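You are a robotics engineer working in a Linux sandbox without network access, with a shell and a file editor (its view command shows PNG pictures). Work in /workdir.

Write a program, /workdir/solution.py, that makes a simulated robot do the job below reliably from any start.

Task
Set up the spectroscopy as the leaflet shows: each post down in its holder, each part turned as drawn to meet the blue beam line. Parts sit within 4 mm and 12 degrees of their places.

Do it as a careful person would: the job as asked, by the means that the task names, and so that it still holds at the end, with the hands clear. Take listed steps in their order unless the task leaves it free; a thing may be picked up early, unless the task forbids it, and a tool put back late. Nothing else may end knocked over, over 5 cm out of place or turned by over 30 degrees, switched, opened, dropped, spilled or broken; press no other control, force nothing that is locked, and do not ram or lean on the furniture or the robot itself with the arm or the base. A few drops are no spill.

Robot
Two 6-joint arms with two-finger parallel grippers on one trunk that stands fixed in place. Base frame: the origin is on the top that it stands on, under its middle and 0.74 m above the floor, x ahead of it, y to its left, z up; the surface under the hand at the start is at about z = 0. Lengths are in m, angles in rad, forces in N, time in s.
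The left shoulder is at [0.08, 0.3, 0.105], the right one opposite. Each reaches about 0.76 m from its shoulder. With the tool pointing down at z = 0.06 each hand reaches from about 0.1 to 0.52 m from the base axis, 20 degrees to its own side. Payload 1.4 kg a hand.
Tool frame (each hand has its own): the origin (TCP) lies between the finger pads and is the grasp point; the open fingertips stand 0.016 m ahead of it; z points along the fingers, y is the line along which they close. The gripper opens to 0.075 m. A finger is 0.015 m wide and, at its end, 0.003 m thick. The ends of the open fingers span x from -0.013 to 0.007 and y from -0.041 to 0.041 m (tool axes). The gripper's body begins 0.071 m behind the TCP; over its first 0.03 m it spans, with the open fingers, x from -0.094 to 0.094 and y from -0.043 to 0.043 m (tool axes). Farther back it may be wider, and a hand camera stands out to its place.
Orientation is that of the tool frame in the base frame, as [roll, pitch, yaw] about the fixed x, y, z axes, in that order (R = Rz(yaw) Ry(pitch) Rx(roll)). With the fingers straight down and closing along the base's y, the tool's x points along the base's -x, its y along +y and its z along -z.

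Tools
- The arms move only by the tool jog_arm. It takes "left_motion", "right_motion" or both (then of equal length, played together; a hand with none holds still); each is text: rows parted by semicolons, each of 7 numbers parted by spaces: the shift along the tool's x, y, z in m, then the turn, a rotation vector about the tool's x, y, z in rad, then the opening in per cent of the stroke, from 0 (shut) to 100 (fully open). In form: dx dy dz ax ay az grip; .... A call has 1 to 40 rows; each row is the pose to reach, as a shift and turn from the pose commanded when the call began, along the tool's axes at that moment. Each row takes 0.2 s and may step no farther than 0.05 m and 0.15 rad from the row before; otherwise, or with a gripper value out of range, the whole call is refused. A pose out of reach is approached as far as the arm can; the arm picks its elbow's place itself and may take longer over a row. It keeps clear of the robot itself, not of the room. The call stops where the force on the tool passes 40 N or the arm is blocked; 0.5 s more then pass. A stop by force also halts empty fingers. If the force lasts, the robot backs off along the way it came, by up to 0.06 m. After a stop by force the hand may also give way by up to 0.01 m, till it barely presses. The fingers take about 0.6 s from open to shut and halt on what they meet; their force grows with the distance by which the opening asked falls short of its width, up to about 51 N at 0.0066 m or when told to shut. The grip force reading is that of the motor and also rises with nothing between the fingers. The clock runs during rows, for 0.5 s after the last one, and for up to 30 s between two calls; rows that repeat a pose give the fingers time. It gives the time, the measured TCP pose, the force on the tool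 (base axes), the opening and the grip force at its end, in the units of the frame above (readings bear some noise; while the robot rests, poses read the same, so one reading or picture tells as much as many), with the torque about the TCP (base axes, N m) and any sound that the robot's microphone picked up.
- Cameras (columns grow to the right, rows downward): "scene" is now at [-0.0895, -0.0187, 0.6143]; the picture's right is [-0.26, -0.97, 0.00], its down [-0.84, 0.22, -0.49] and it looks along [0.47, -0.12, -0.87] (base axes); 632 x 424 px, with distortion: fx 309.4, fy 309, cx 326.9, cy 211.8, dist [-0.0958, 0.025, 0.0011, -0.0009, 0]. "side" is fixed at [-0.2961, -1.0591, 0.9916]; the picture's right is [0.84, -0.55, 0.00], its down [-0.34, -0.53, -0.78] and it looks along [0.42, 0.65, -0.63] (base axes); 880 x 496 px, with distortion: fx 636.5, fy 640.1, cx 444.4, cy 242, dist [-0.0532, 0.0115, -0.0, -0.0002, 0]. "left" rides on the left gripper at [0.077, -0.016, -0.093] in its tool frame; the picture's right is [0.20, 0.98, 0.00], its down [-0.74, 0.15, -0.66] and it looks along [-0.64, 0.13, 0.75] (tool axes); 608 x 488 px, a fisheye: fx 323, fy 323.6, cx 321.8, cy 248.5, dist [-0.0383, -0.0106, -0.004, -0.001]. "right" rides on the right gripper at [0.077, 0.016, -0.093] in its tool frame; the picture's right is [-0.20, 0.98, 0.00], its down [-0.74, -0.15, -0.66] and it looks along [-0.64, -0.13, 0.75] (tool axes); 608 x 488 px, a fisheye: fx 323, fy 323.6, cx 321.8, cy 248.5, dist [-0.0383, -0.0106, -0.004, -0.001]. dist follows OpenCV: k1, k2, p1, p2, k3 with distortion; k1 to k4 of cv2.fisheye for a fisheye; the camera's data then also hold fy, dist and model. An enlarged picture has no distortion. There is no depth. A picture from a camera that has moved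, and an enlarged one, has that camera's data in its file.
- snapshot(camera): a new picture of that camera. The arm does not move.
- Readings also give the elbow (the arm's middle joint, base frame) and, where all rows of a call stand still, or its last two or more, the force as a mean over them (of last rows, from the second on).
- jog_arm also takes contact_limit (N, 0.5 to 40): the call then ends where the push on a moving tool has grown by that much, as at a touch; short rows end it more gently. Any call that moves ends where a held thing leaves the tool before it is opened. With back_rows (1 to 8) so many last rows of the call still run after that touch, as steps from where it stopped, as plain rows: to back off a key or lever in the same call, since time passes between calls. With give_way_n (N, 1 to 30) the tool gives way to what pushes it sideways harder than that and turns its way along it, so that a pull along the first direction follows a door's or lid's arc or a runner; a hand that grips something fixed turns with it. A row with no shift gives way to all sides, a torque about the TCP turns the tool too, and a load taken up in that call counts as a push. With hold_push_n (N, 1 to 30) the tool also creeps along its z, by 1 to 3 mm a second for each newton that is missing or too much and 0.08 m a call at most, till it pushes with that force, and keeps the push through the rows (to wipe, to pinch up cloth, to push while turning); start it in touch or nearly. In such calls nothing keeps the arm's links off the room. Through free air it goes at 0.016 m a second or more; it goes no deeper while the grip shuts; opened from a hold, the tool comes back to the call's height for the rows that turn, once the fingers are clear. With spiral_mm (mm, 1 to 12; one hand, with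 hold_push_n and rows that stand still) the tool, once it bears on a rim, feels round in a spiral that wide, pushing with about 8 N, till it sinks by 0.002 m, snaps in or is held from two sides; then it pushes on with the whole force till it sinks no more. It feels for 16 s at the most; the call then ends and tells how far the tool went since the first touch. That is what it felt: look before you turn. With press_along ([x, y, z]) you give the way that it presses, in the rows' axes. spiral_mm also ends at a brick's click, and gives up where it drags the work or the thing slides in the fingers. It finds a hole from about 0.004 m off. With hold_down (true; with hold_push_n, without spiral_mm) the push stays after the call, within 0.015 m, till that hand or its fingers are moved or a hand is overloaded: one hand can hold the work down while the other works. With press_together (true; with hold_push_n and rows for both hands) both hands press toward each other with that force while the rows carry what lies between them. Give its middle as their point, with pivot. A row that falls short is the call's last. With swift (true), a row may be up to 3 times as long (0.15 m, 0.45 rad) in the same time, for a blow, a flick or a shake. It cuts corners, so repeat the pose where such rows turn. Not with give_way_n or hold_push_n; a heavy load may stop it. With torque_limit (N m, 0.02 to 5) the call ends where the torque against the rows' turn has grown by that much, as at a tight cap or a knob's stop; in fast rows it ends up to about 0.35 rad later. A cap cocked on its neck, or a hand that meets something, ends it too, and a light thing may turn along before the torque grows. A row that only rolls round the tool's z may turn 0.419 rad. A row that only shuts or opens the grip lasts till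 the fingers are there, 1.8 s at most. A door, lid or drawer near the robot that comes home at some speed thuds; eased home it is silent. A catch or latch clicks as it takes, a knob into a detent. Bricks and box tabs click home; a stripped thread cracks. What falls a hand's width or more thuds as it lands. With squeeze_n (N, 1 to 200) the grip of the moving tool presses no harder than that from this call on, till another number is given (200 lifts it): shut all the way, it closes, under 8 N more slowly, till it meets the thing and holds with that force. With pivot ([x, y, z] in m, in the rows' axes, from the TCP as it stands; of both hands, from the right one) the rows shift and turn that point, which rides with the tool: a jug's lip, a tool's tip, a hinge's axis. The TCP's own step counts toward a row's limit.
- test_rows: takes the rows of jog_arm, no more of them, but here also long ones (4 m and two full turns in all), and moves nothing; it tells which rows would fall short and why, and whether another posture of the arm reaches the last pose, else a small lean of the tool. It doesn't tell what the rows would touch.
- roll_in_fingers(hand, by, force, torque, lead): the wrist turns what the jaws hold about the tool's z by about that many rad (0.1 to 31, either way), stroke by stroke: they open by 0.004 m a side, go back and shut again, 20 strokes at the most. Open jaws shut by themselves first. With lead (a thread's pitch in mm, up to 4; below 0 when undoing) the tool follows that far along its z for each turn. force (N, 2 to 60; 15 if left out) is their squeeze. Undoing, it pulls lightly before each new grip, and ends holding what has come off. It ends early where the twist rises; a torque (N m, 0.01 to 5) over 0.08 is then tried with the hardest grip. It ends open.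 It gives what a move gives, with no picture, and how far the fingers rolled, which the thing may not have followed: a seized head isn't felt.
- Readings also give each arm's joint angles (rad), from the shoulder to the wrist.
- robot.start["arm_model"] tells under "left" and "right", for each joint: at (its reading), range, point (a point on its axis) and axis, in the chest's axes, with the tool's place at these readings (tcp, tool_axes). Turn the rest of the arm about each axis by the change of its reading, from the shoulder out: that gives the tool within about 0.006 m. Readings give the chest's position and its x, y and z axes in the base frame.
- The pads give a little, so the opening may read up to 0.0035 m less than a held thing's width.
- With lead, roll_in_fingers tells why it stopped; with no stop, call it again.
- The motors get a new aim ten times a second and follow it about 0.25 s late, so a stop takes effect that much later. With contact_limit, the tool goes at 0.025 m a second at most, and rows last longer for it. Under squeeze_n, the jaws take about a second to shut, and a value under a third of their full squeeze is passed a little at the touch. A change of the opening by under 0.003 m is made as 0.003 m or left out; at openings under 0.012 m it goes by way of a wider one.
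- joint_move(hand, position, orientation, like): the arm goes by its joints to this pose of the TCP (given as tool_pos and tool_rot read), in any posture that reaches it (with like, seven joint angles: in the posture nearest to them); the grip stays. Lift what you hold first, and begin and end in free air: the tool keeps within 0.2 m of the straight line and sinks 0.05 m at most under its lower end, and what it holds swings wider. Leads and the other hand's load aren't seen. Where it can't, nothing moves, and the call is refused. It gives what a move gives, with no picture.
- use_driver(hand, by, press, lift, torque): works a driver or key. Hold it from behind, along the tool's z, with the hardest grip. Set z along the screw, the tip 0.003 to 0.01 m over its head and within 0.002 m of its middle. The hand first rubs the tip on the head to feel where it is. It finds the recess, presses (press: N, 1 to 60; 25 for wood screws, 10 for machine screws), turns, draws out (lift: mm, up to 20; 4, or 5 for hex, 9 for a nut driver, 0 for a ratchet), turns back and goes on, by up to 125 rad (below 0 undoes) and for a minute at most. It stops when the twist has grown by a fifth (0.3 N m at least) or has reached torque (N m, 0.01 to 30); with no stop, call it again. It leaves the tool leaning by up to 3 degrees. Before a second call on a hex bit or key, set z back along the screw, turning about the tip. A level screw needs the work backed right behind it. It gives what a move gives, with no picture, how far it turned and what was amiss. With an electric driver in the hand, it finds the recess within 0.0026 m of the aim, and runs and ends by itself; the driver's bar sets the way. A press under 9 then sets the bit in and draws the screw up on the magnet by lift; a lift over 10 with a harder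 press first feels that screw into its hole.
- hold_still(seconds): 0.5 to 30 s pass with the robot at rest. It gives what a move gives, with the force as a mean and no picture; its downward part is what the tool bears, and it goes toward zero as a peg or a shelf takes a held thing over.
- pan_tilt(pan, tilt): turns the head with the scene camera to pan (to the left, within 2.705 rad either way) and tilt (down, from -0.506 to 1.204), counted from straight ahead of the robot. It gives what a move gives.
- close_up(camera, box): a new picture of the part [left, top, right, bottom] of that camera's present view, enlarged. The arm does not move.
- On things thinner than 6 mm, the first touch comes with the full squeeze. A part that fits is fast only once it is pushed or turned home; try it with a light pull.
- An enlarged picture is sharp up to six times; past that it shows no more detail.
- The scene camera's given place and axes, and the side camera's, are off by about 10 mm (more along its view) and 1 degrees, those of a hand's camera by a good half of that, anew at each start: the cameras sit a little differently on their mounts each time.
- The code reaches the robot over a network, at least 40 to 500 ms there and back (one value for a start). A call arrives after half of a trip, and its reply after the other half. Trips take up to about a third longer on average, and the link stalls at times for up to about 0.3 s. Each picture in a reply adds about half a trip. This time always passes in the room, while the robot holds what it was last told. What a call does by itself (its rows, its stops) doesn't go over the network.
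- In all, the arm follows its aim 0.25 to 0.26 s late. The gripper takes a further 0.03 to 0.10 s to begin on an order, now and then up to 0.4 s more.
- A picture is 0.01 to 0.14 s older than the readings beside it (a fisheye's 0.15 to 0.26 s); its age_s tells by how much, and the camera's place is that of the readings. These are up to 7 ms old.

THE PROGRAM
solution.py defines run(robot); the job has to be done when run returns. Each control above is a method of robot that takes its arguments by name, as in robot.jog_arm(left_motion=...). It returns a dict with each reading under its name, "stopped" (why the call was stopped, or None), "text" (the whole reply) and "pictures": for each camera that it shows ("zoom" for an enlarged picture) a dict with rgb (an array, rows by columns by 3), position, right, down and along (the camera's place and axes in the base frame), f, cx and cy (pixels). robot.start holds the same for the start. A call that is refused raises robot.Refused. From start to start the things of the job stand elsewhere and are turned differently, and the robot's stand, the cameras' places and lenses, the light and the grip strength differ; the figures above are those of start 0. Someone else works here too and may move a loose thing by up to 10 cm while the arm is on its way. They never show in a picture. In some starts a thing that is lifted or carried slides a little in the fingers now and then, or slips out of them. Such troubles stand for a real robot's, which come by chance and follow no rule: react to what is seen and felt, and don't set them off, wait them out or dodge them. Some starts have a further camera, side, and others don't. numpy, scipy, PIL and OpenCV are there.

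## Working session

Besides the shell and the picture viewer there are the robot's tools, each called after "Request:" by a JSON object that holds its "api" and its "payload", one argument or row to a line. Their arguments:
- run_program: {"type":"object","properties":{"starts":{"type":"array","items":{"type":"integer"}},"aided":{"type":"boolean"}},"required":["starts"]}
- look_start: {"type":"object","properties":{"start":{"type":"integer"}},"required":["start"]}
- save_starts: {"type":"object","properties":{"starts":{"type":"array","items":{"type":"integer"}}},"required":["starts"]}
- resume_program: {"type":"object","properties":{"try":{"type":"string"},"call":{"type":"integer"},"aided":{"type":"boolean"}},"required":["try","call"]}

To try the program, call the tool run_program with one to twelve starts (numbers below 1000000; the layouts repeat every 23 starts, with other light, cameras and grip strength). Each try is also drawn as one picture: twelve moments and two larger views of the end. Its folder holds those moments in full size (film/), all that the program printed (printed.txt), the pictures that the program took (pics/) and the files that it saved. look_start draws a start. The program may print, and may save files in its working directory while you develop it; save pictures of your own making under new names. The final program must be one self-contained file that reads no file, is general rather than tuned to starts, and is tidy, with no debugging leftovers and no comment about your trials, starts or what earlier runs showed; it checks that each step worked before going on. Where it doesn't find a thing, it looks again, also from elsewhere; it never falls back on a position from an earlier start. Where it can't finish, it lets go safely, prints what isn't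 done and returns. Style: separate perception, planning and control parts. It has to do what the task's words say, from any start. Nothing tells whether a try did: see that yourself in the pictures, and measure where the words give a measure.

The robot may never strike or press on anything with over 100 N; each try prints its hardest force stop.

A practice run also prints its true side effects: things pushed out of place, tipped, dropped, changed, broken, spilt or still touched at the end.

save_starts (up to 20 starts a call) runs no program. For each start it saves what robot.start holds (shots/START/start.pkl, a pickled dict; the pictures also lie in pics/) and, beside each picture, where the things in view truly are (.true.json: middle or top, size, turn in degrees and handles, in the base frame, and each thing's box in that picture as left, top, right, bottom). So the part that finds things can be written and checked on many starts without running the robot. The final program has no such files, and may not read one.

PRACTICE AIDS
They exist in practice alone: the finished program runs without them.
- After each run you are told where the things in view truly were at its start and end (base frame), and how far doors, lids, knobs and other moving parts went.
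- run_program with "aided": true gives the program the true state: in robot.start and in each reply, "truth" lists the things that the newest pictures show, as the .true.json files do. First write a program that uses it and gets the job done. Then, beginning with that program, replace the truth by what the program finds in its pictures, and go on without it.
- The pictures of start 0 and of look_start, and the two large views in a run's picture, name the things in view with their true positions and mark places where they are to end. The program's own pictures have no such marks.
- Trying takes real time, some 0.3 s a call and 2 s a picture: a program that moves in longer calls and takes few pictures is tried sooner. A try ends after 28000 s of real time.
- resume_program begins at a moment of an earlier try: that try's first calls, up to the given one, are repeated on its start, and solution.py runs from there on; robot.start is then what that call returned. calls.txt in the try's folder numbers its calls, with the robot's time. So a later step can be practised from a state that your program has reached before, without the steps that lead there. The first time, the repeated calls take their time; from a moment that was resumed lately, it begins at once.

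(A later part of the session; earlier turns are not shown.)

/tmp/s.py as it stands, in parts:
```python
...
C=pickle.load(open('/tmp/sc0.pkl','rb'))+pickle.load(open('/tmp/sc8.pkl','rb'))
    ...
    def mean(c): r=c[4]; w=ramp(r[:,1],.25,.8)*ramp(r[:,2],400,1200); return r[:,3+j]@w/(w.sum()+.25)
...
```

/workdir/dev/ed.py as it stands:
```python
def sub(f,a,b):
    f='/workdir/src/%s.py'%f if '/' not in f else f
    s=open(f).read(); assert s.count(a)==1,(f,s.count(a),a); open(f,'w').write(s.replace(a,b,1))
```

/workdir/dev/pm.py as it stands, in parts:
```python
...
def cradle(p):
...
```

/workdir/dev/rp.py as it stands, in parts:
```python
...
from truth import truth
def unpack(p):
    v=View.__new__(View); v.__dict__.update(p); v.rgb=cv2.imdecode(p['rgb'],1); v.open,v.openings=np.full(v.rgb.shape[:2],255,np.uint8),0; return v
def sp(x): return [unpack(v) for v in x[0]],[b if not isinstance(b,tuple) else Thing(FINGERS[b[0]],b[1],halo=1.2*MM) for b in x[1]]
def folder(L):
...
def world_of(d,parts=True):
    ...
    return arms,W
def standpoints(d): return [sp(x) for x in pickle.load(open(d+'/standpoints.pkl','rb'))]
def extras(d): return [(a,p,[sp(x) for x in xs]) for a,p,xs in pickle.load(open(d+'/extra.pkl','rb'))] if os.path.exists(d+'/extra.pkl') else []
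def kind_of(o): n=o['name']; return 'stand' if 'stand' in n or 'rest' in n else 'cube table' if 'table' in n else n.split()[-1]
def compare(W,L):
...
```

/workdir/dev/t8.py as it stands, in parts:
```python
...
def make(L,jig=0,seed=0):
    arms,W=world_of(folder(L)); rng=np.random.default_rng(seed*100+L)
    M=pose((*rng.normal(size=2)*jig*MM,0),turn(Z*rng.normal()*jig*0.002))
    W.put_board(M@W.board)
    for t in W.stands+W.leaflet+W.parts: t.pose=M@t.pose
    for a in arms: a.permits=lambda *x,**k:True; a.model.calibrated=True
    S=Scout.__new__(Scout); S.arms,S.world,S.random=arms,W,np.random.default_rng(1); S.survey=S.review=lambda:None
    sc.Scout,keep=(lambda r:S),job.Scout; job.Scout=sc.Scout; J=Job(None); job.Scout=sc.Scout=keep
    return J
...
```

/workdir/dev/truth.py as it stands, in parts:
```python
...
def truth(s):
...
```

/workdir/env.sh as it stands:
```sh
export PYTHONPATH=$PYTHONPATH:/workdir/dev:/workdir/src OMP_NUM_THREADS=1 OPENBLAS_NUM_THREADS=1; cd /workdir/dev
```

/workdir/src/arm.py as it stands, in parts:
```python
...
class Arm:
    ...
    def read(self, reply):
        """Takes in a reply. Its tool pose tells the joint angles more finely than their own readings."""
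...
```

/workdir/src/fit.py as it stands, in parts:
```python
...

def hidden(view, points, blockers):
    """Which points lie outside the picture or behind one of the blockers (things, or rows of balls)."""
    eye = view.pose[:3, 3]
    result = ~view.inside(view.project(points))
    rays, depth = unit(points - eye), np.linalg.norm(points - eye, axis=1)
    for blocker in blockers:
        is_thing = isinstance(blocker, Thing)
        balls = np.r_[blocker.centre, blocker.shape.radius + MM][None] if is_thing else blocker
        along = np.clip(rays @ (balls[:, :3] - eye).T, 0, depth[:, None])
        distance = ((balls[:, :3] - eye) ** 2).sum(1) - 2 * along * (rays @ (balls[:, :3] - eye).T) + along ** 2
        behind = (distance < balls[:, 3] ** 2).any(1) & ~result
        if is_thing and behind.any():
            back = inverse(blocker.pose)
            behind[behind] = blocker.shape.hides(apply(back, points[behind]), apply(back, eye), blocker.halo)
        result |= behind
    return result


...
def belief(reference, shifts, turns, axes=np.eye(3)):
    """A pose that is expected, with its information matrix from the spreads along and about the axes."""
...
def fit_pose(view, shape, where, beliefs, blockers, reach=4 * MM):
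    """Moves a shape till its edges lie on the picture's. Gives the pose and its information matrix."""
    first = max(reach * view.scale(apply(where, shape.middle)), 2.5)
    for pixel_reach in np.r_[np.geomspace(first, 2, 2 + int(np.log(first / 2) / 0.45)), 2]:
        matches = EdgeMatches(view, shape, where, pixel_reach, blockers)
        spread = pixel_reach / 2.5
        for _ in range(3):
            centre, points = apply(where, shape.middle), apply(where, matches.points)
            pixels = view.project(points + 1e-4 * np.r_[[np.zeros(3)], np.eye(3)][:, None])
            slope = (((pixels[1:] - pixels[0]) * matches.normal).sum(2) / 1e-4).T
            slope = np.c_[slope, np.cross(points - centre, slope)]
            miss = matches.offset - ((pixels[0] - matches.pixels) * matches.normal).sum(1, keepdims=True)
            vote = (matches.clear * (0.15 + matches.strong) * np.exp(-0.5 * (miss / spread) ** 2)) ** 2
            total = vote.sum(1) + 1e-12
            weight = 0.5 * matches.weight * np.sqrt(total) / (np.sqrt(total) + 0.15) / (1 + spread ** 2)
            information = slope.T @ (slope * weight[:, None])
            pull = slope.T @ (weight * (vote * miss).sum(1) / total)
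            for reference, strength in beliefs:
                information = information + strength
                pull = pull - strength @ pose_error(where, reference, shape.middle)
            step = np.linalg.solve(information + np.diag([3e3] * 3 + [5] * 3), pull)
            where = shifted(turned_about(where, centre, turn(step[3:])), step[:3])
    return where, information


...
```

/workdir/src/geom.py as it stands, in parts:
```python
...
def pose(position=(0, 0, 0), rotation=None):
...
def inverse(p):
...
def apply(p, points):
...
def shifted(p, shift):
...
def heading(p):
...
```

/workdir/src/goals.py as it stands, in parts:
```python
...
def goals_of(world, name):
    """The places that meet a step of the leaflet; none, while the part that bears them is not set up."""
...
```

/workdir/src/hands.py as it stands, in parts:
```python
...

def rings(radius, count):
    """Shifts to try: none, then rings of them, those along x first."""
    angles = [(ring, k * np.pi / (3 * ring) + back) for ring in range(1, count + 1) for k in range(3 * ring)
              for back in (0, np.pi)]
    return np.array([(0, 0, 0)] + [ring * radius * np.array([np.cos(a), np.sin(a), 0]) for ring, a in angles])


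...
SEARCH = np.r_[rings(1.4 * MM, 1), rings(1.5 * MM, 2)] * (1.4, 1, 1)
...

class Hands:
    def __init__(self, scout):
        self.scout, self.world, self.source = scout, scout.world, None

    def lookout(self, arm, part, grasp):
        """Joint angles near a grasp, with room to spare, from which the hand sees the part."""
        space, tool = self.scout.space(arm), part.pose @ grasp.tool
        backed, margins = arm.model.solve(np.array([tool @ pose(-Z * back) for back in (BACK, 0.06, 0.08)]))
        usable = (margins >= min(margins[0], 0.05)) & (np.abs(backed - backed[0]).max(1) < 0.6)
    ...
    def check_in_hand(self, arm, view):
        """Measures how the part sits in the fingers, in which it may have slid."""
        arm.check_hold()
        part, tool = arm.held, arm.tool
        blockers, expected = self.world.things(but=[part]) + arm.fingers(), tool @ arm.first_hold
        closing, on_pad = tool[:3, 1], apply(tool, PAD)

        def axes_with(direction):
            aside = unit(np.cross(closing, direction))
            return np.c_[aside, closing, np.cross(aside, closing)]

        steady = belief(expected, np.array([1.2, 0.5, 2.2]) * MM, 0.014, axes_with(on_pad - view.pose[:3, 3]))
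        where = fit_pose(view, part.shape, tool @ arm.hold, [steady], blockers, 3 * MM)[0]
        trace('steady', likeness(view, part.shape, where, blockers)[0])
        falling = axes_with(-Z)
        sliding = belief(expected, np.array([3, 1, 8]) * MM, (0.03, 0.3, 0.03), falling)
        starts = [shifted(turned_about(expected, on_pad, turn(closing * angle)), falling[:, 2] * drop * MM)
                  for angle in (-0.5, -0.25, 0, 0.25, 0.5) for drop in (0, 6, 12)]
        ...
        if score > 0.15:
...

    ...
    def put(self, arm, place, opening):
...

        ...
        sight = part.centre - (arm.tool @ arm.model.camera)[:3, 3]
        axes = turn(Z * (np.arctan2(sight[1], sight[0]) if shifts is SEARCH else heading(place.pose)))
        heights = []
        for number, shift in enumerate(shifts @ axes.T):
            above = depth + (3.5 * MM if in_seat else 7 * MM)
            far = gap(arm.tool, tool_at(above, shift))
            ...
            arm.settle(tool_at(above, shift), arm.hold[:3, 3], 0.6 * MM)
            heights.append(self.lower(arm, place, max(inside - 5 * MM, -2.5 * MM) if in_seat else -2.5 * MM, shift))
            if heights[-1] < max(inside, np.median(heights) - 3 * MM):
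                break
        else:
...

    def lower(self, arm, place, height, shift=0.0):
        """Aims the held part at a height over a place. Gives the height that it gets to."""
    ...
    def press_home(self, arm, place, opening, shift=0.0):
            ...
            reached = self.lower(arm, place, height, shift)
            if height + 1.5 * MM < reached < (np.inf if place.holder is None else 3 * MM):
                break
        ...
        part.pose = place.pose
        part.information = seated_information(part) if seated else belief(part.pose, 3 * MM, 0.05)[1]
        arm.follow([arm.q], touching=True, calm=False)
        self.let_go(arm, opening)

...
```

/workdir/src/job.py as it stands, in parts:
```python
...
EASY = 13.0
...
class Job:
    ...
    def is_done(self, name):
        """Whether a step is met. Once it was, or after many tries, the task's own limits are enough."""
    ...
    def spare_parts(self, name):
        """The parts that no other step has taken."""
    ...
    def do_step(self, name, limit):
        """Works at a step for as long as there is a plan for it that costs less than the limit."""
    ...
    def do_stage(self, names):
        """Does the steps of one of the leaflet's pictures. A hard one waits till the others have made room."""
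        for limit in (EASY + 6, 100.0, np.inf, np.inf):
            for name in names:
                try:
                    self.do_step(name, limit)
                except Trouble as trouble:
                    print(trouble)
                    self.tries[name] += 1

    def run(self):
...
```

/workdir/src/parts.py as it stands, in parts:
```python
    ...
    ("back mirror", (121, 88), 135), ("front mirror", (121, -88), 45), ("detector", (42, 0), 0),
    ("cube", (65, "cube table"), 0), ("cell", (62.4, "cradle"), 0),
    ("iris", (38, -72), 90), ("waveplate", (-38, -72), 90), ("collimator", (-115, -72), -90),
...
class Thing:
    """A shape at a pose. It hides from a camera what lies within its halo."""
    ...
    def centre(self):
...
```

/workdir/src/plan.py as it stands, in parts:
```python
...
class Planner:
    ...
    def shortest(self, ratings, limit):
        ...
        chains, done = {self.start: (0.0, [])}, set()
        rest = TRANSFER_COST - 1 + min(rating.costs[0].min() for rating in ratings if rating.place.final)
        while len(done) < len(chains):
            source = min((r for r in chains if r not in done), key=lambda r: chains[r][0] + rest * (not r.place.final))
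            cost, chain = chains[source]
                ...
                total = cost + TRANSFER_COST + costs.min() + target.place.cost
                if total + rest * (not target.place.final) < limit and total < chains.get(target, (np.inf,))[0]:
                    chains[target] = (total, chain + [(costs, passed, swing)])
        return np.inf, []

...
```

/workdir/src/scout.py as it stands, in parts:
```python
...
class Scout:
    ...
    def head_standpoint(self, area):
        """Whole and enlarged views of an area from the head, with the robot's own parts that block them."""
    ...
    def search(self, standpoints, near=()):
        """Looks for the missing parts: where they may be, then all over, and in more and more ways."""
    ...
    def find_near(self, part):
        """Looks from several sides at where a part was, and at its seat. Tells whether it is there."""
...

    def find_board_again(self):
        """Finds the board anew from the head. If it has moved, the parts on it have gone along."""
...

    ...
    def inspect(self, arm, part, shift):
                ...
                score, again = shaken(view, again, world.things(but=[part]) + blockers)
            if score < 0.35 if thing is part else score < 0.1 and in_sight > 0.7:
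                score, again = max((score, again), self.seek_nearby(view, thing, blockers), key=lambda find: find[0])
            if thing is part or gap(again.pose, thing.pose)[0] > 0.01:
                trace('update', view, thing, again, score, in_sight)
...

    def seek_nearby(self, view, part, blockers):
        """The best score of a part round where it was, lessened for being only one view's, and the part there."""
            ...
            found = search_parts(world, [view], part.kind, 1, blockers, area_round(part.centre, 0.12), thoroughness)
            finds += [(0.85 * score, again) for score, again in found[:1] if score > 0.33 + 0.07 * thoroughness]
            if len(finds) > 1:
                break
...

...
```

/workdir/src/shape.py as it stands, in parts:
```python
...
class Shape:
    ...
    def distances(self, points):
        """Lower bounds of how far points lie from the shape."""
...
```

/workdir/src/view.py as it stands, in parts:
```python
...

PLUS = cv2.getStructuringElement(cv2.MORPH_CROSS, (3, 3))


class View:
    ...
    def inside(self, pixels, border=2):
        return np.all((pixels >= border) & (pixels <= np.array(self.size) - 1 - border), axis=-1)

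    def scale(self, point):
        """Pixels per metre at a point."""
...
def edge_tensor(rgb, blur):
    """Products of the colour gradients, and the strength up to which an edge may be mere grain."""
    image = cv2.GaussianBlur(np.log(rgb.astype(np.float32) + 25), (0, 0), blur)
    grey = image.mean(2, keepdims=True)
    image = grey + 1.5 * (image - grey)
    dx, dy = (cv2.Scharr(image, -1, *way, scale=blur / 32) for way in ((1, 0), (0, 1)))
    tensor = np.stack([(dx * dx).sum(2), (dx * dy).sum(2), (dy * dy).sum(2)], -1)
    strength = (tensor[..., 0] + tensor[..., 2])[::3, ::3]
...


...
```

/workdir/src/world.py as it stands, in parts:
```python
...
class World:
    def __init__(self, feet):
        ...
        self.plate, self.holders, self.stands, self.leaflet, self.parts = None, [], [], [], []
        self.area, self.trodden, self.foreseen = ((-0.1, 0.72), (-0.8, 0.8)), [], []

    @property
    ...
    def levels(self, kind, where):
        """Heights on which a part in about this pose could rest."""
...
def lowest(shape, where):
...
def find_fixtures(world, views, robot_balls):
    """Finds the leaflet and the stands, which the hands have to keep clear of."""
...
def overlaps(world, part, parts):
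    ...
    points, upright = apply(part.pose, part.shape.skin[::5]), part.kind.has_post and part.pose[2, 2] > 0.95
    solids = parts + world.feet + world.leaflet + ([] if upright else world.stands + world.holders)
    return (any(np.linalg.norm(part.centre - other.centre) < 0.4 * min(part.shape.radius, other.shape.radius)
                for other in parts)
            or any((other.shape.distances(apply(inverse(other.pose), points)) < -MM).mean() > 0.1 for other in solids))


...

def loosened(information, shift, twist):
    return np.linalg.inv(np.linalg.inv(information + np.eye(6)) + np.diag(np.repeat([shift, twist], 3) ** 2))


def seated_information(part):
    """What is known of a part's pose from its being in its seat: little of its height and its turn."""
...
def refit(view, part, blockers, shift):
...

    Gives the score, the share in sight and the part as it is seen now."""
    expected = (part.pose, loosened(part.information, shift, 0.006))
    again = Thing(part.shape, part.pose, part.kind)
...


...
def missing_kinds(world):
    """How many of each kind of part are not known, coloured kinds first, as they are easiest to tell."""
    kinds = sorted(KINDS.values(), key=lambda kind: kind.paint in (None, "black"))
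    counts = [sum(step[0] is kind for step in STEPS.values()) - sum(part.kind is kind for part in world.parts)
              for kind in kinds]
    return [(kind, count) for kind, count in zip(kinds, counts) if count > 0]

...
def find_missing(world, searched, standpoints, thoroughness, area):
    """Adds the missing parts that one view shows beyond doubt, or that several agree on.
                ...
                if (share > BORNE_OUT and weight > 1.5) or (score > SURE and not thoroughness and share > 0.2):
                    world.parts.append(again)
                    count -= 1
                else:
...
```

```bash
cd /workdir; . env.sh; python - <<'E'
from ed import sub
sub('view','''        return np.all((pixels >= border) & (pixels <= np.array(self.size) - 1 - border), axis=-1)
''','''        lit = self.lens != "fisheye" or np.linalg.norm(pixels - self.centre, axis=-1) < 1.02 * self.focal[0]
        return lit & np.all((pixels >= border) & (pixels <= np.array(self.size) - 1 - border), axis=-1)
''')
sub('view','''    image = cv2.GaussianBlur(np.log(rgb.astype(np.float32) + 25), (0, 0), blur)
    grey = image.mean(2, keepdims=True)
    image = grey + 1.5 * (image - grey)
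    dx, dy = (cv2.Scharr(image, -1, *way, scale=blur / 32) for way in ((1, 0), (0, 1)))
''','''    light = cv2.GaussianBlur(LIGHT[rgb], (0, 0), blur)
    level = cv2.GaussianBlur(cv2.dilate(light, SQUARE) + cv2.erode(light, SQUARE), (0, 0), 1.0)
    slopes = (cv2.Scharr(light, -1, *way, scale=blur / 36) / level for way in ((1, 0), (0, 1)))
    dx, dy = (1.5 * slope - 0.5 * slope.mean(2, keepdims=True) for slope in slopes)
''')
sub('view','''PLUS = cv2.getStructuringElement(cv2.MORPH_CROSS, (3, 3))
''','''PLUS, SQUARE = cv2.getStructuringElement(cv2.MORPH_CROSS, (3, 3)), np.ones((5, 5), np.uint8)
# A lens blurs the light itself, so edges lie truest in that, not in the picture's values.
LIGHT = np.linspace(0, 1, 256, dtype=np.float32) ** 2.2 + 0.02
''')
sub('fit','''            pull = slope.T @ (weight * (vote * miss).sum(1) / total)
''','''            pull = slope.T @ (weight * (vote * miss).sum(1) / total)
            nearer = np.r_[centre - view.pose[:3, 3], 0, 0, 0] * SIZE_DOUBT / (shape.radius * view.scale(centre))
            unsure = np.eye(6) - np.outer(information @ nearer, nearer) / (1 + nearer @ information @ nearer)
            information, pull = unsure @ information, unsure @ pull
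''')
sub('fit','''def hidden(view, points, blockers):''','''# By so many pixels a whole outline may seem too large or too small, which makes its distance unsure.
SIZE_DOUBT = 0.5


def hidden(view, points, blockers):''')
s=open('/workdir/dev/rp.py').read()
s=s.replace("v.open,v.openings=np.full(v.rgb.shape[:2],255,np.uint8),0; return v","v.open,v.openings=np.full(v.rgb.shape[:2],255,np.uint8),0; v.pose=shifted(v.pose,-Z*OLD[0]); return v")
s=s.replace("def unpack(p):","OLD=[0.0]\ndef unpack(p):").replace("Thing(FINGERS[b[0]],b[1],","Thing(FINGERS[b[0]],shifted(b[1],-Z*OLD[0]),")
s=s.replace("def standpoints(d): return","def standpoints(d): OLD[0]=.002*(int(d.split('/')[-1][:3])<24); return")
open('/workdir/dev/rp.py','w').write(s)
E
cat > sv.py <<'E'
"""replay the survey's search on all saved standpoints; prints shares of true and false candidates"""
from rp import *
for d in sorted(glob.glob('/workdir/runs/02[0-9]_*'))[int(sys.argv[1])::2]:
    if not os.path.exists(d+'/standpoints.pkl') or len(sys.argv)>2 and not any(a in d for a in sys.argv[2:]): continue
    L=int(d.split('start')[1])%23; arms,W=world_of(d); was=compare(W,L); W.parts=[]; S=standpoints(d); T=[o for o in truth(L) if kind_of(o) in KINDS]; C=[]
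    def hook(tag,*a):
        if tag=='cand': C.append((a[0],a[1],*a[2:5],min([np.linalg.norm(a[5].centre-o['centre']) for o in T if kind_of(o)==a[0]])<.012,a[5].centre))
    HOOK[0]=hook; t=time.process_time()
    find_fixtures(W,S[0][0],S[0][1][0]); find_missing(W,S[:1],S[:1],0,W.area)
    for th in (0,1): find_missing(W,S[:1],S[:13],th,W.area)
    E=np.array([p.centre-min([o['centre'] for o in T if kind_of(o)==p.kind.name],key=lambda c:np.linalg.norm(c-p.centre)) for p in W.parts])*1e3
    print(d[-11:],'was',was,'now',compare(W,L),'err',np.round(np.median(E,0),1),'rms',np.round(np.sqrt(np.median(E**2,0)),1),'%.0fs'%(time.process_time()-t))
    lo=sorted([c for c in C if c[5]],key=lambda c:c[3]); hi=sorted([c for c in C if not c[5] and c[4]>1.5],key=lambda c:-c[3])
    print('      true low',['%s %.2f/%.2f w%.1f'%(c[0],*c[2:5]) for c in lo if c[4]>1.5][:3],'false high',['%s %.2f/%.2f'%(c[0],*c[2:4]) for c in hi[:2]],flush=True)
E
python bias.py; (timeout 550 python sv.py 0 022 023 > /tmp/s0.txt 2>&1 & timeout 550 python sv.py 1 022 023 > /tmp/s1.txt 2>&1; wait); cat /tmp/s0.txt /tmp/s1.txt | cut -c1-330
```

```text
mirror      160 D,elev,ray,side,up,z med [184.1  61.6  -0.3   0.1   0.    0.3] score 0.43 mad [0.8 0.4 0.3 0.8]
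cradle      27 D,elev,ray,side,up,z med [178.4  53.1  -0.4  -0.    0.3   0.4] score 0.41 mad [0.8 0.1 0.2 0.5]
cube table  123 D,elev,ray,side,up,z med [149.4  37.4   0.4   0.   -0.1  -0.3] score 0.47 mad [0.6 0.2 0.2 0.3]
detector    28 D,elev,ray,side,up,z med [184.3  50.8   1.1   0.   -0.2  -1. ] score 0.57 mad [0.4 0.1 0.1 0.3]
cube        16 D,elev,ray,side,up,z med [164.3  47.2   0.   -0.1   0.   -0.2] score 0.48 mad [2.4 0.2 0.3 1.1]
cell        66 D,elev,ray,side,up,z med [160.   50.6  -1.9  -0.1   0.5   1.8] score 0.51 mad [1.3 0.8 0.6 1. ]
waveplate   16 D,elev,ray,side,up,z med [186.6  52.8   1.    0.   -0.   -0.8] score 0.50 mad [0.5 0.2 0.1 0.4]
collimator  22 D,elev,ray,side,up,z med [191.3  58.4   2.3  -0.1   0.3  -1.8] score 0.56 mad [0.5 0.1 0.2 0.6]
jacket      12 D,elev,ray,side,up,z med [168.8  48.6   1.3   0.2  -0.   -1. ] score 0.61 mad [0.3 0.7 0.4 0.3]
iris        16 D,elev,ray,side,up,z med [180.9  50.5   2.1  -0.    0.1  -1.7] score 0.51 mad [1.3 0.2 0.3 1.2]
022_start69 was [] now ['MISSED red mirror [455. 279.  22.]', 'MISSED black iris [ 137. -319.   51.]', 'MISSED vapour cell [ 356. -624.   13.]'] err [-0.8  0.4 -0.3] rms [0.8 0.5 0.3] 23s
      true low ['mirror 0.48/0.40 w2.9'] false high ['iris 0.14/0.07', 'iris 0.19/0.07']
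022_start71 was [] now ['MISSED red mirror [277. 239.  41.]', 'MISSED red mirror [ 534. -429.   22.]'] err [-1.3 -9.6 -0.4] rms [3.1 9.7 0.4] 20s
      true low ['mirror 0.18/0.18 w2.9', 'cradle 0.40/0.37 w2.0', 'cell 0.48/0.48 w3.9'] false high ['mirror 0.34/0.39', 'mirror 0.23/0.14']
022_start75 was [] now ['MISSED red mirror [ 99. 141.  22.]', 'MISSED red mirror [ 169. -389.   22.]'] err [ 1.5  0.  -0.4] rms [1.5 0.1 0.4] 16s
      true low ['waveplate 0.44/0.48 w4.7'] false high ['mirror 0.30/0.26']
022_start77 was [] now [] err [ 0.2  1.7 -0.4] rms [1.8 1.7 0.5] 16s
      true low ['cradle 0.42/0.33 w1.5', 'mirror 0.36/0.34 w2.0', 'mirror 0.47/0.40 w2.1'] false high []
23_start114 was [] now ['MISSED red mirror [ 571. -390.   22.]'] err [ 2.2 -3.8 -0.3] rms [2.2 3.8 0.3] 18s
      true low ['cradle 0.39/0.33 w1.7', 'mirror 0.39/0.39 w3.6'] false high ['mirror 0.15/0.05']
023_start74 was [] now ['MISSED cell rest [ 255. -208.    7.]'] err [ 0.5  4.6 -0.2] rms [2.4 4.6 0.3] 16s
      true low ['cradle 0.48/0.38 w2.1', 'mirror 0.44/0.42 w2.4'] false high []
023_start79 was [] now [] err [-0.7 -2.2 -0.2] rms [1.1 2.2 0.2] 16s
      true low ['cradle 0.37/0.32 w2.2'] false high []
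023_start81 was [] now [] err [-2.  -2.7 -0.2] rms [2.  2.7 0.3] 13s
      true low ['cell 0.41/0.40 w4.3', 'mirror 0.41/0.43 w4.5'] false high []
022_start70 was [] now ['MISSED cell cradle [158. 448.  36.]'] err [ 0.7 -4.5 -0.1] rms [2.1 4.5 0.1] 29s
      true low ['mirror 0.39/0.29 w2.3', 'cell 0.47/0.38 w2.4', 'mirror 0.42/0.39 w3.8'] false high ['cradle 0.25/0.16', 'mirror 0.22/0.16']
022_start73 was ['EXTRA stand [292. -23.   7.]'] now ['EXTRA stand [291. -23.   7.]', 'MISSED gold waveplate [291. 652.  48.]', 'MISSED red mirror [131. -27.  22.]'] err [-1.   2.7 -0.3] rms [2.6 2.7 0.3] 15s
      true low ['mirror 0.18/0.15 w3.9', 'mirror 0.27/0.28 w3.7', 'cell 0.47/0.37 w2.5'] false high []
022_start76 was ['EXTRA stand [291. -22.   7.]'] now ['EXTRA stand [290. -22.   7.]', 'MISSED red mirror [408. 645.  22.]', 'MISSED cube table [138. 642.  35.]'] err [-1.7  3.7 -0.4] rms [1.8 3.7 0.4] 13s
      true low [] false high []
022_start91 was [] now ['MISSED red mirror [ 571. -390.   22.]'] err [-0.  -1.3 -0.3] rms [1.6 1.3 0.3] 18s
      true low ['cradle 0.40/0.33 w1.7', 'mirror 0.34/0.36 w3.5'] false high ['mirror 0.16/0.05']
023_start72 was [] now [] err [-1.8 -5.4 -0.3] rms [2.3 5.4 0.3] 13s
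      true low ['collimator 0.47/0.51 w2.5'] false high []
023_start78 was [] now ['MISSED cell cradle [600. 131.  36.]', 'MISSED red mirror [419. 235.  22.]', 'MISSED red mirror [  87. -462.   22.]'] err [-0.8 -0.6 -0.4] rms [0.8 0.6 0.4] 26s
      true low ['cradle 0.30/0.26 w2.4'] false high ['cradle 0.24/0.16']
023_start80 was ['EXTRA cradle [537. -10.  36.]', 'MISSED cell cradle [168. 238.  36.]'] now ['MISSED cell cradle [168. 238.  36.]', 'MISSED red mirror [ 197. -460.   22.]', 'MISSED vapour cell [ 360. -563.   13.]'] err [ 1.8  2.3 -0.2] rms [1.8 2.3 0.4] 25s
      true low ['mirror 0.40/0.32 w1.6', 'mirror 0.41/0.42 w3.0', 'waveplate 0.45/0.50 w4.2'] false high ['cradle 0.17/0.19', 'cradle 0.30/0.18']
023_start94 was [] now ['MISSED red mirror [ 534. -429.   22.]'] err [ 0.5 -1.4 -0.4] rms [0.6 1.4 0.6] 19s
      true low ['mirror 0.33/0.31 w3.2', 'cradle 0.44/0.34 w2.2', 'mirror 0.29/0.36 w4.6'] false high ['mirror 0.21/0.15', 'mirror 0.21/0.13']
```

```bash
cd /workdir; . env.sh; python - <<'E'
from ed import sub
# --- levels and anisotropic loosening
sub('world','''def loosened(information, shift, twist):
    return np.linalg.inv(np.linalg.inv(information + np.eye(6)) + np.diag(np.repeat([shift, twist], 3) ** 2))
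''','''def grounded(world, part):
    """The part, set on the level that it nearly rests on. Its height is then well known."""
    drops = lowest(part.shape, part.pose) - np.array(world.levels(part.kind, part.pose))
    drop = min(drops, key=abs)
    if abs(drop) < 4 * MM and (part.kind.has_post or part.centre[2] < 0.07):
        part.pose = shifted(part.pose, -Z * drop)
        part.information = part.information + np.diag([0, 0, (0.4 * MM) ** -2, 0, 0, 0])
    return part


def loosened(information, shift):
    """What is known of a pose, for a camera that may be off by shift. Its height is better known than that."""
    spreads = np.array([shift, shift, 0.3 * MM + 0.3 * shift, 0.006, 0.006, 0.006])
    return np.linalg.inv(np.linalg.inv(information + np.eye(6)) + np.diag(spreads ** 2))
''')
sub('world','loosened(part.information, shift, 0.006)','loosened(part.information, shift)')
sub('world','''                    world.parts.append(again)
''','''                    world.parts.append(grounded(world, again))
''')
sub('world','''    solids = parts + world.feet + world.leaflet + ([] if upright else world.stands + world.holders)
    return (any(np.linalg.norm(part.centre - other.centre) < 0.4 * min(part.shape.radius, other.shape.radius)
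                for other in parts)
            or any((other.shape.distances(apply(inverse(other.pose), points)) < -MM).mean() > 0.1 for other in solids))
''','''    solids = [(other, -MM) for other in parts + world.feet + ([] if upright else world.stands + world.holders)]
    return (any(np.linalg.norm(part.centre - other.centre) < 0.4 * min(part.shape.radius, other.shape.radius)
                for other in parts)
            or any((other.shape.distances(apply(inverse(other.pose), points)) < least).mean() > 0.1
                   for other, least in solids + [(leaflet, 2 * MM) for leaflet in world.leaflet]))
''')
sub('world','''    counts = [sum(step[0] is kind for step in STEPS.values()) - sum(part.kind is kind for part in world.parts)
              for kind in kinds]
''','''    known = [part.kind for part in world.parts if part not in world.doubted]
    counts = [sum(step[0] is kind for step in STEPS.values()) - known.count(kind) for kind in kinds]
''')
sub('world','''        self.area, self.trodden, self.foreseen = ((-0.1, 0.72), (-0.8, 0.8)), [], []
''','''        self.area, self.trodden, self.foreseen, self.doubted = ((-0.1, 0.72), (-0.8, 0.8)), [], [], []
''')
sub('parts','("cell", (62.4, "cradle"), 0)','("cell", (63.1, "cradle"), 0)')
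# --- scout
sub('scout','''            if score < 0.35 if thing is part else score < 0.1 and in_sight > 0.7:
                score, again = max((score, again), self.seek_nearby(view, thing, blockers), key=lambda find: find[0])
''','''            if thing not in settled and (score < 0.33 if thing is part else score < 0.1 and in_sight > 0.7):
                elsewhere = self.seek_nearby(view, thing, blockers)
                near_by = gap(elsewhere[1].pose, again.pose)[0] < thing.shape.radius
                score, again = elsewhere if elsewhere[0] > score + (0.05 if near_by else 0.2) else (score, again)
''')
sub('scout','''            finds += [(0.85 * score, again) for score, again in found[:1] if score > 0.33 + 0.07 * thoroughness]
''','''            finds += [(0.85 * score, grounded(world, again)) for score, again in found[:1]
                      if score > 0.35 + 0.12 * thoroughness]
''')
sub('scout','''    def find_board_again(self):''','''    def look_again(self, parts):
        """Checks from near by the parts that nothing could be done with, and searches for others of their kinds."""
        world = self.world
        for part in parts:
            if not self.find_near(part):
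                world.parts.remove(part)
        world.doubted = parts
        try:
            self.search([self.head_standpoint(world.area)], [part.centre for part in parts if part not in world.parts])
        finally:
            world.doubted = []

    def find_board_again(self):''')
# --- job
sub('job','''        for limit in (EASY + 6, 100.0, np.inf, np.inf):
            for name in names:
                try:
                    self.do_step(name, limit)
                except Trouble as trouble:
                    print(trouble)
                    self.tries[name] += 1
''','''        for limit, doubting in ((EASY + 6, False), (100.0, True), (np.inf, False), (np.inf, True), (np.inf, False)):
            for name in names:
                try:
                    self.do_step(name, limit)
                    if doubting and not self.is_done(name) and goals_of(self.world, name):
                        self.scout.look_again([part for part in self.spare_parts(name) if part.kind is STEPS[name][0]],
                                              limit == np.inf)
                        self.do_step(name, limit)
                except Trouble as trouble:
                    print(trouble)
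                    self.tries[name] += 1
''')
sub('scout','''    def look_again(self, parts):
        """Checks from near by the parts that nothing could be done with, and searches for others of their kinds."""
        world = self.world
        for part in parts:
            if not self.find_near(part):
                world.parts.remove(part)
        world.doubted = parts
        try:
            self.search([self.head_standpoint(world.area)], [part.centre for part in parts if part not in world.parts])
        finally:
            world.doubted = []
''','''    def look_again(self, parts, mistrusting):
        """Checks parts from near by, and searches for what is missing; if mistrusting, also for more of their kind."""
        world, gone = self.world, [part for part in parts if not self.find_near(part)]
        world.parts, world.doubted = [part for part in world.parts if part not in gone], parts * mistrusting
        try:
            if missing_kinds(world):
                self.search([self.head_standpoint(world.area)], [part.centre for part in gone])
        finally:
            world.doubted = []
''')
# --- hands
s=open('/workdir/src/hands.py').read()
a=s.index('def rings('); b=s.index('class Hands:')
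s=s[:a]+'''def scatter(spread_x, spread_y, count):
    """Shifts to try, the likeliest first, on a honeycomb so close that one of them finds the way in."""
    shifts = np.array([(x + y % 2 / 2, 0.8 * y, 0) for x in range(-6, 7) for y in range(-4, 5)]) * 1.8 * MM
    return shifts[np.argsort(np.hypot(shifts[:, 0] / spread_x, shifts[:, 1] / spread_y), kind="stable")[:count]]


# For each seat: how deep it is, the height under which a part is surely in, and the shifts to try from its rim.
# Their x runs along the camera's line of sight, or along the cradle.
POST_SEAT = HOLDER_TOP - HOLDER_FLOOR, 25.5 * MM, scatter(1.5, 1, 23)
SEATS = {"cube": (5 * MM, 2.4 * MM, scatter(3.5, 1, 25)),
         "cell": (10 * MM, 4 * MM, np.outer([0, 3, -3, 0, 6, -6], X) * MM),
         "jacket": (11 * MM, 4.5 * MM, np.outer([0, 1, -1, 0, 2, -2, 1, -1, 3, -3, 4, -4], X) * MM)}


'''+s[b:]
open('/workdir/src/hands.py','w').write(s)
sub('hands','if shifts is SEARCH else heading(place.pose)','if shifts[:, 1].any() else heading(place.pose)')
sub('hands','''            heights.append(self.lower(arm, place, max(inside - 5 * MM, -2.5 * MM) if in_seat else -2.5 * MM, shift))
''','''            heights.append(self.lower(arm, place, inside - 5.5 * MM if in_seat else -2.5 * MM, shift))
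''')
sub('hands','(np.inf if place.holder is None else 3 * MM)','(np.inf if place.holder is None else 2 * MM)')
sub('hands','above = depth + (3.5 * MM if in_seat else 7 * MM)','above = depth + (3 * MM if in_seat else 7 * MM)')
sub('hands','np.array([1.2, 0.5, 2.2]) * MM','np.array([1.2, 0.5, 1.9]) * MM')
sub('hands','''        part.information = seated_information(part) if seated else belief(part.pose, 3 * MM, 0.05)[1]
''','''        part.information = (seated_information(part) if seated else
                            belief(part.pose, (3 * MM, 3 * MM, 0.5 * MM), 0.05)[1])
''')
sub('plan','''                if total + rest * (not target.place.final) < limit and total < chains.get(target, (np.inf,))[0]:
''','''                if total + to_come[target.place.final] < limit and total < chains.get(target, (np.inf,))[0]:
''')
sub('plan','''        rest = TRANSFER_COST - 1 + min(rating.costs[0].min() for rating in ratings if rating.place.final)
''','''        to_come = TRANSFER_COST - 1 + min(rating.costs[0].min() for rating in ratings if rating.place.final), 0.0
''')
sub('plan','key=lambda r: chains[r][0] + rest * (not r.place.final))','key=lambda r: chains[r][0] + to_come[r.place.final])')
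s=open('/workdir/dev/t8.py').read(); s=s.replace("S.survey=S.review=lambda:None","S.survey=S.review=S.look_again=lambda *a:None"); open('/workdir/dev/t8.py','w').write(s)
import hands; print(hands.SEATS['cube'][2][:,:2].T*1e3); print(hands.POST_SEAT[2][:,:2].T*1e3)
E
python t8.py 0 11
```

```text
[[ 0.   -1.8   1.8  -3.6   3.6  -0.9  -0.9   0.9   0.9  -5.4   5.4  -2.7
  -2.7   2.7   2.7  -4.5  -4.5   4.5   4.5  -7.2   7.2  -6.3  -6.3   6.3
   6.3 ]
 [ 0.    0.    0.    0.    0.   -1.44  1.44 -1.44  1.44  0.    0.   -1.44
   1.44 -1.44  1.44 -1.44  1.44 -1.44  1.44  0.    0.   -1.44  1.44 -1.44
   1.44]]
[[ 0.   -1.8   1.8  -0.9  -0.9   0.9   0.9  -2.7  -2.7   2.7   2.7  -3.6
   3.6   0.    0.   -1.8  -1.8   1.8   1.8  -4.5  -4.5   4.5   4.5 ]
 [ 0.    0.    0.   -1.44  1.44 -1.44  1.44 -1.44  1.44 -1.44  1.44  0.
   0.   -2.88  2.88 -2.88  2.88 -2.88  2.88 -1.44  1.44 -1.44  1.44]]
L 0 seed 0 transfers 16 7s  mirr crad cube mirr* mirr mirr* mirr* mirr dete* dete cube cell iris wave coll jack
L 11 seed 0 transfers 12 8s UNDONE ['cradle', 'cell', 'jacket'] mirr cube mirr* mirr mirr* mirr dete cube iris wave coll* coll
```

```bash
cd /workdir; ls; wc -l src/*.py; cat solution.py
```

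```text
dev
env.sh
pics
runs
shots
solution.py
src
src_bak7
src_bak8
src_old
start0
   189 src/arm.py
    77 src/body.py
   109 src/calib.py
   148 src/fit.py
   131 src/geom.py
    43 src/goals.py
   210 src/hands.py
   170 src/job.py
    71 src/kin.py
   191 src/parts.py
   288 src/plan.py
   314 src/scout.py
   102 src/search.py
   181 src/shape.py
   145 src/space.py
   175 src/view.py
   289 src/world.py
  2833 total
import os; os.environ['OMP_NUM_THREADS']=os.environ['OPENBLAS_NUM_THREADS']='1'
import sys; sys.path[:0]=['/workdir/dev','/workdir/src']
import tracer, job, builtins
def run(robot):
    job.print=lambda *a:(builtins.print(*a),tracer.log('PRINT',*a))
    tracer.pickle.dump({k:v for k,v in robot.start.items() if k!='pictures'},open('start.pkl','wb'))
    try: job.run(robot)
    finally: tracer.finish()
```

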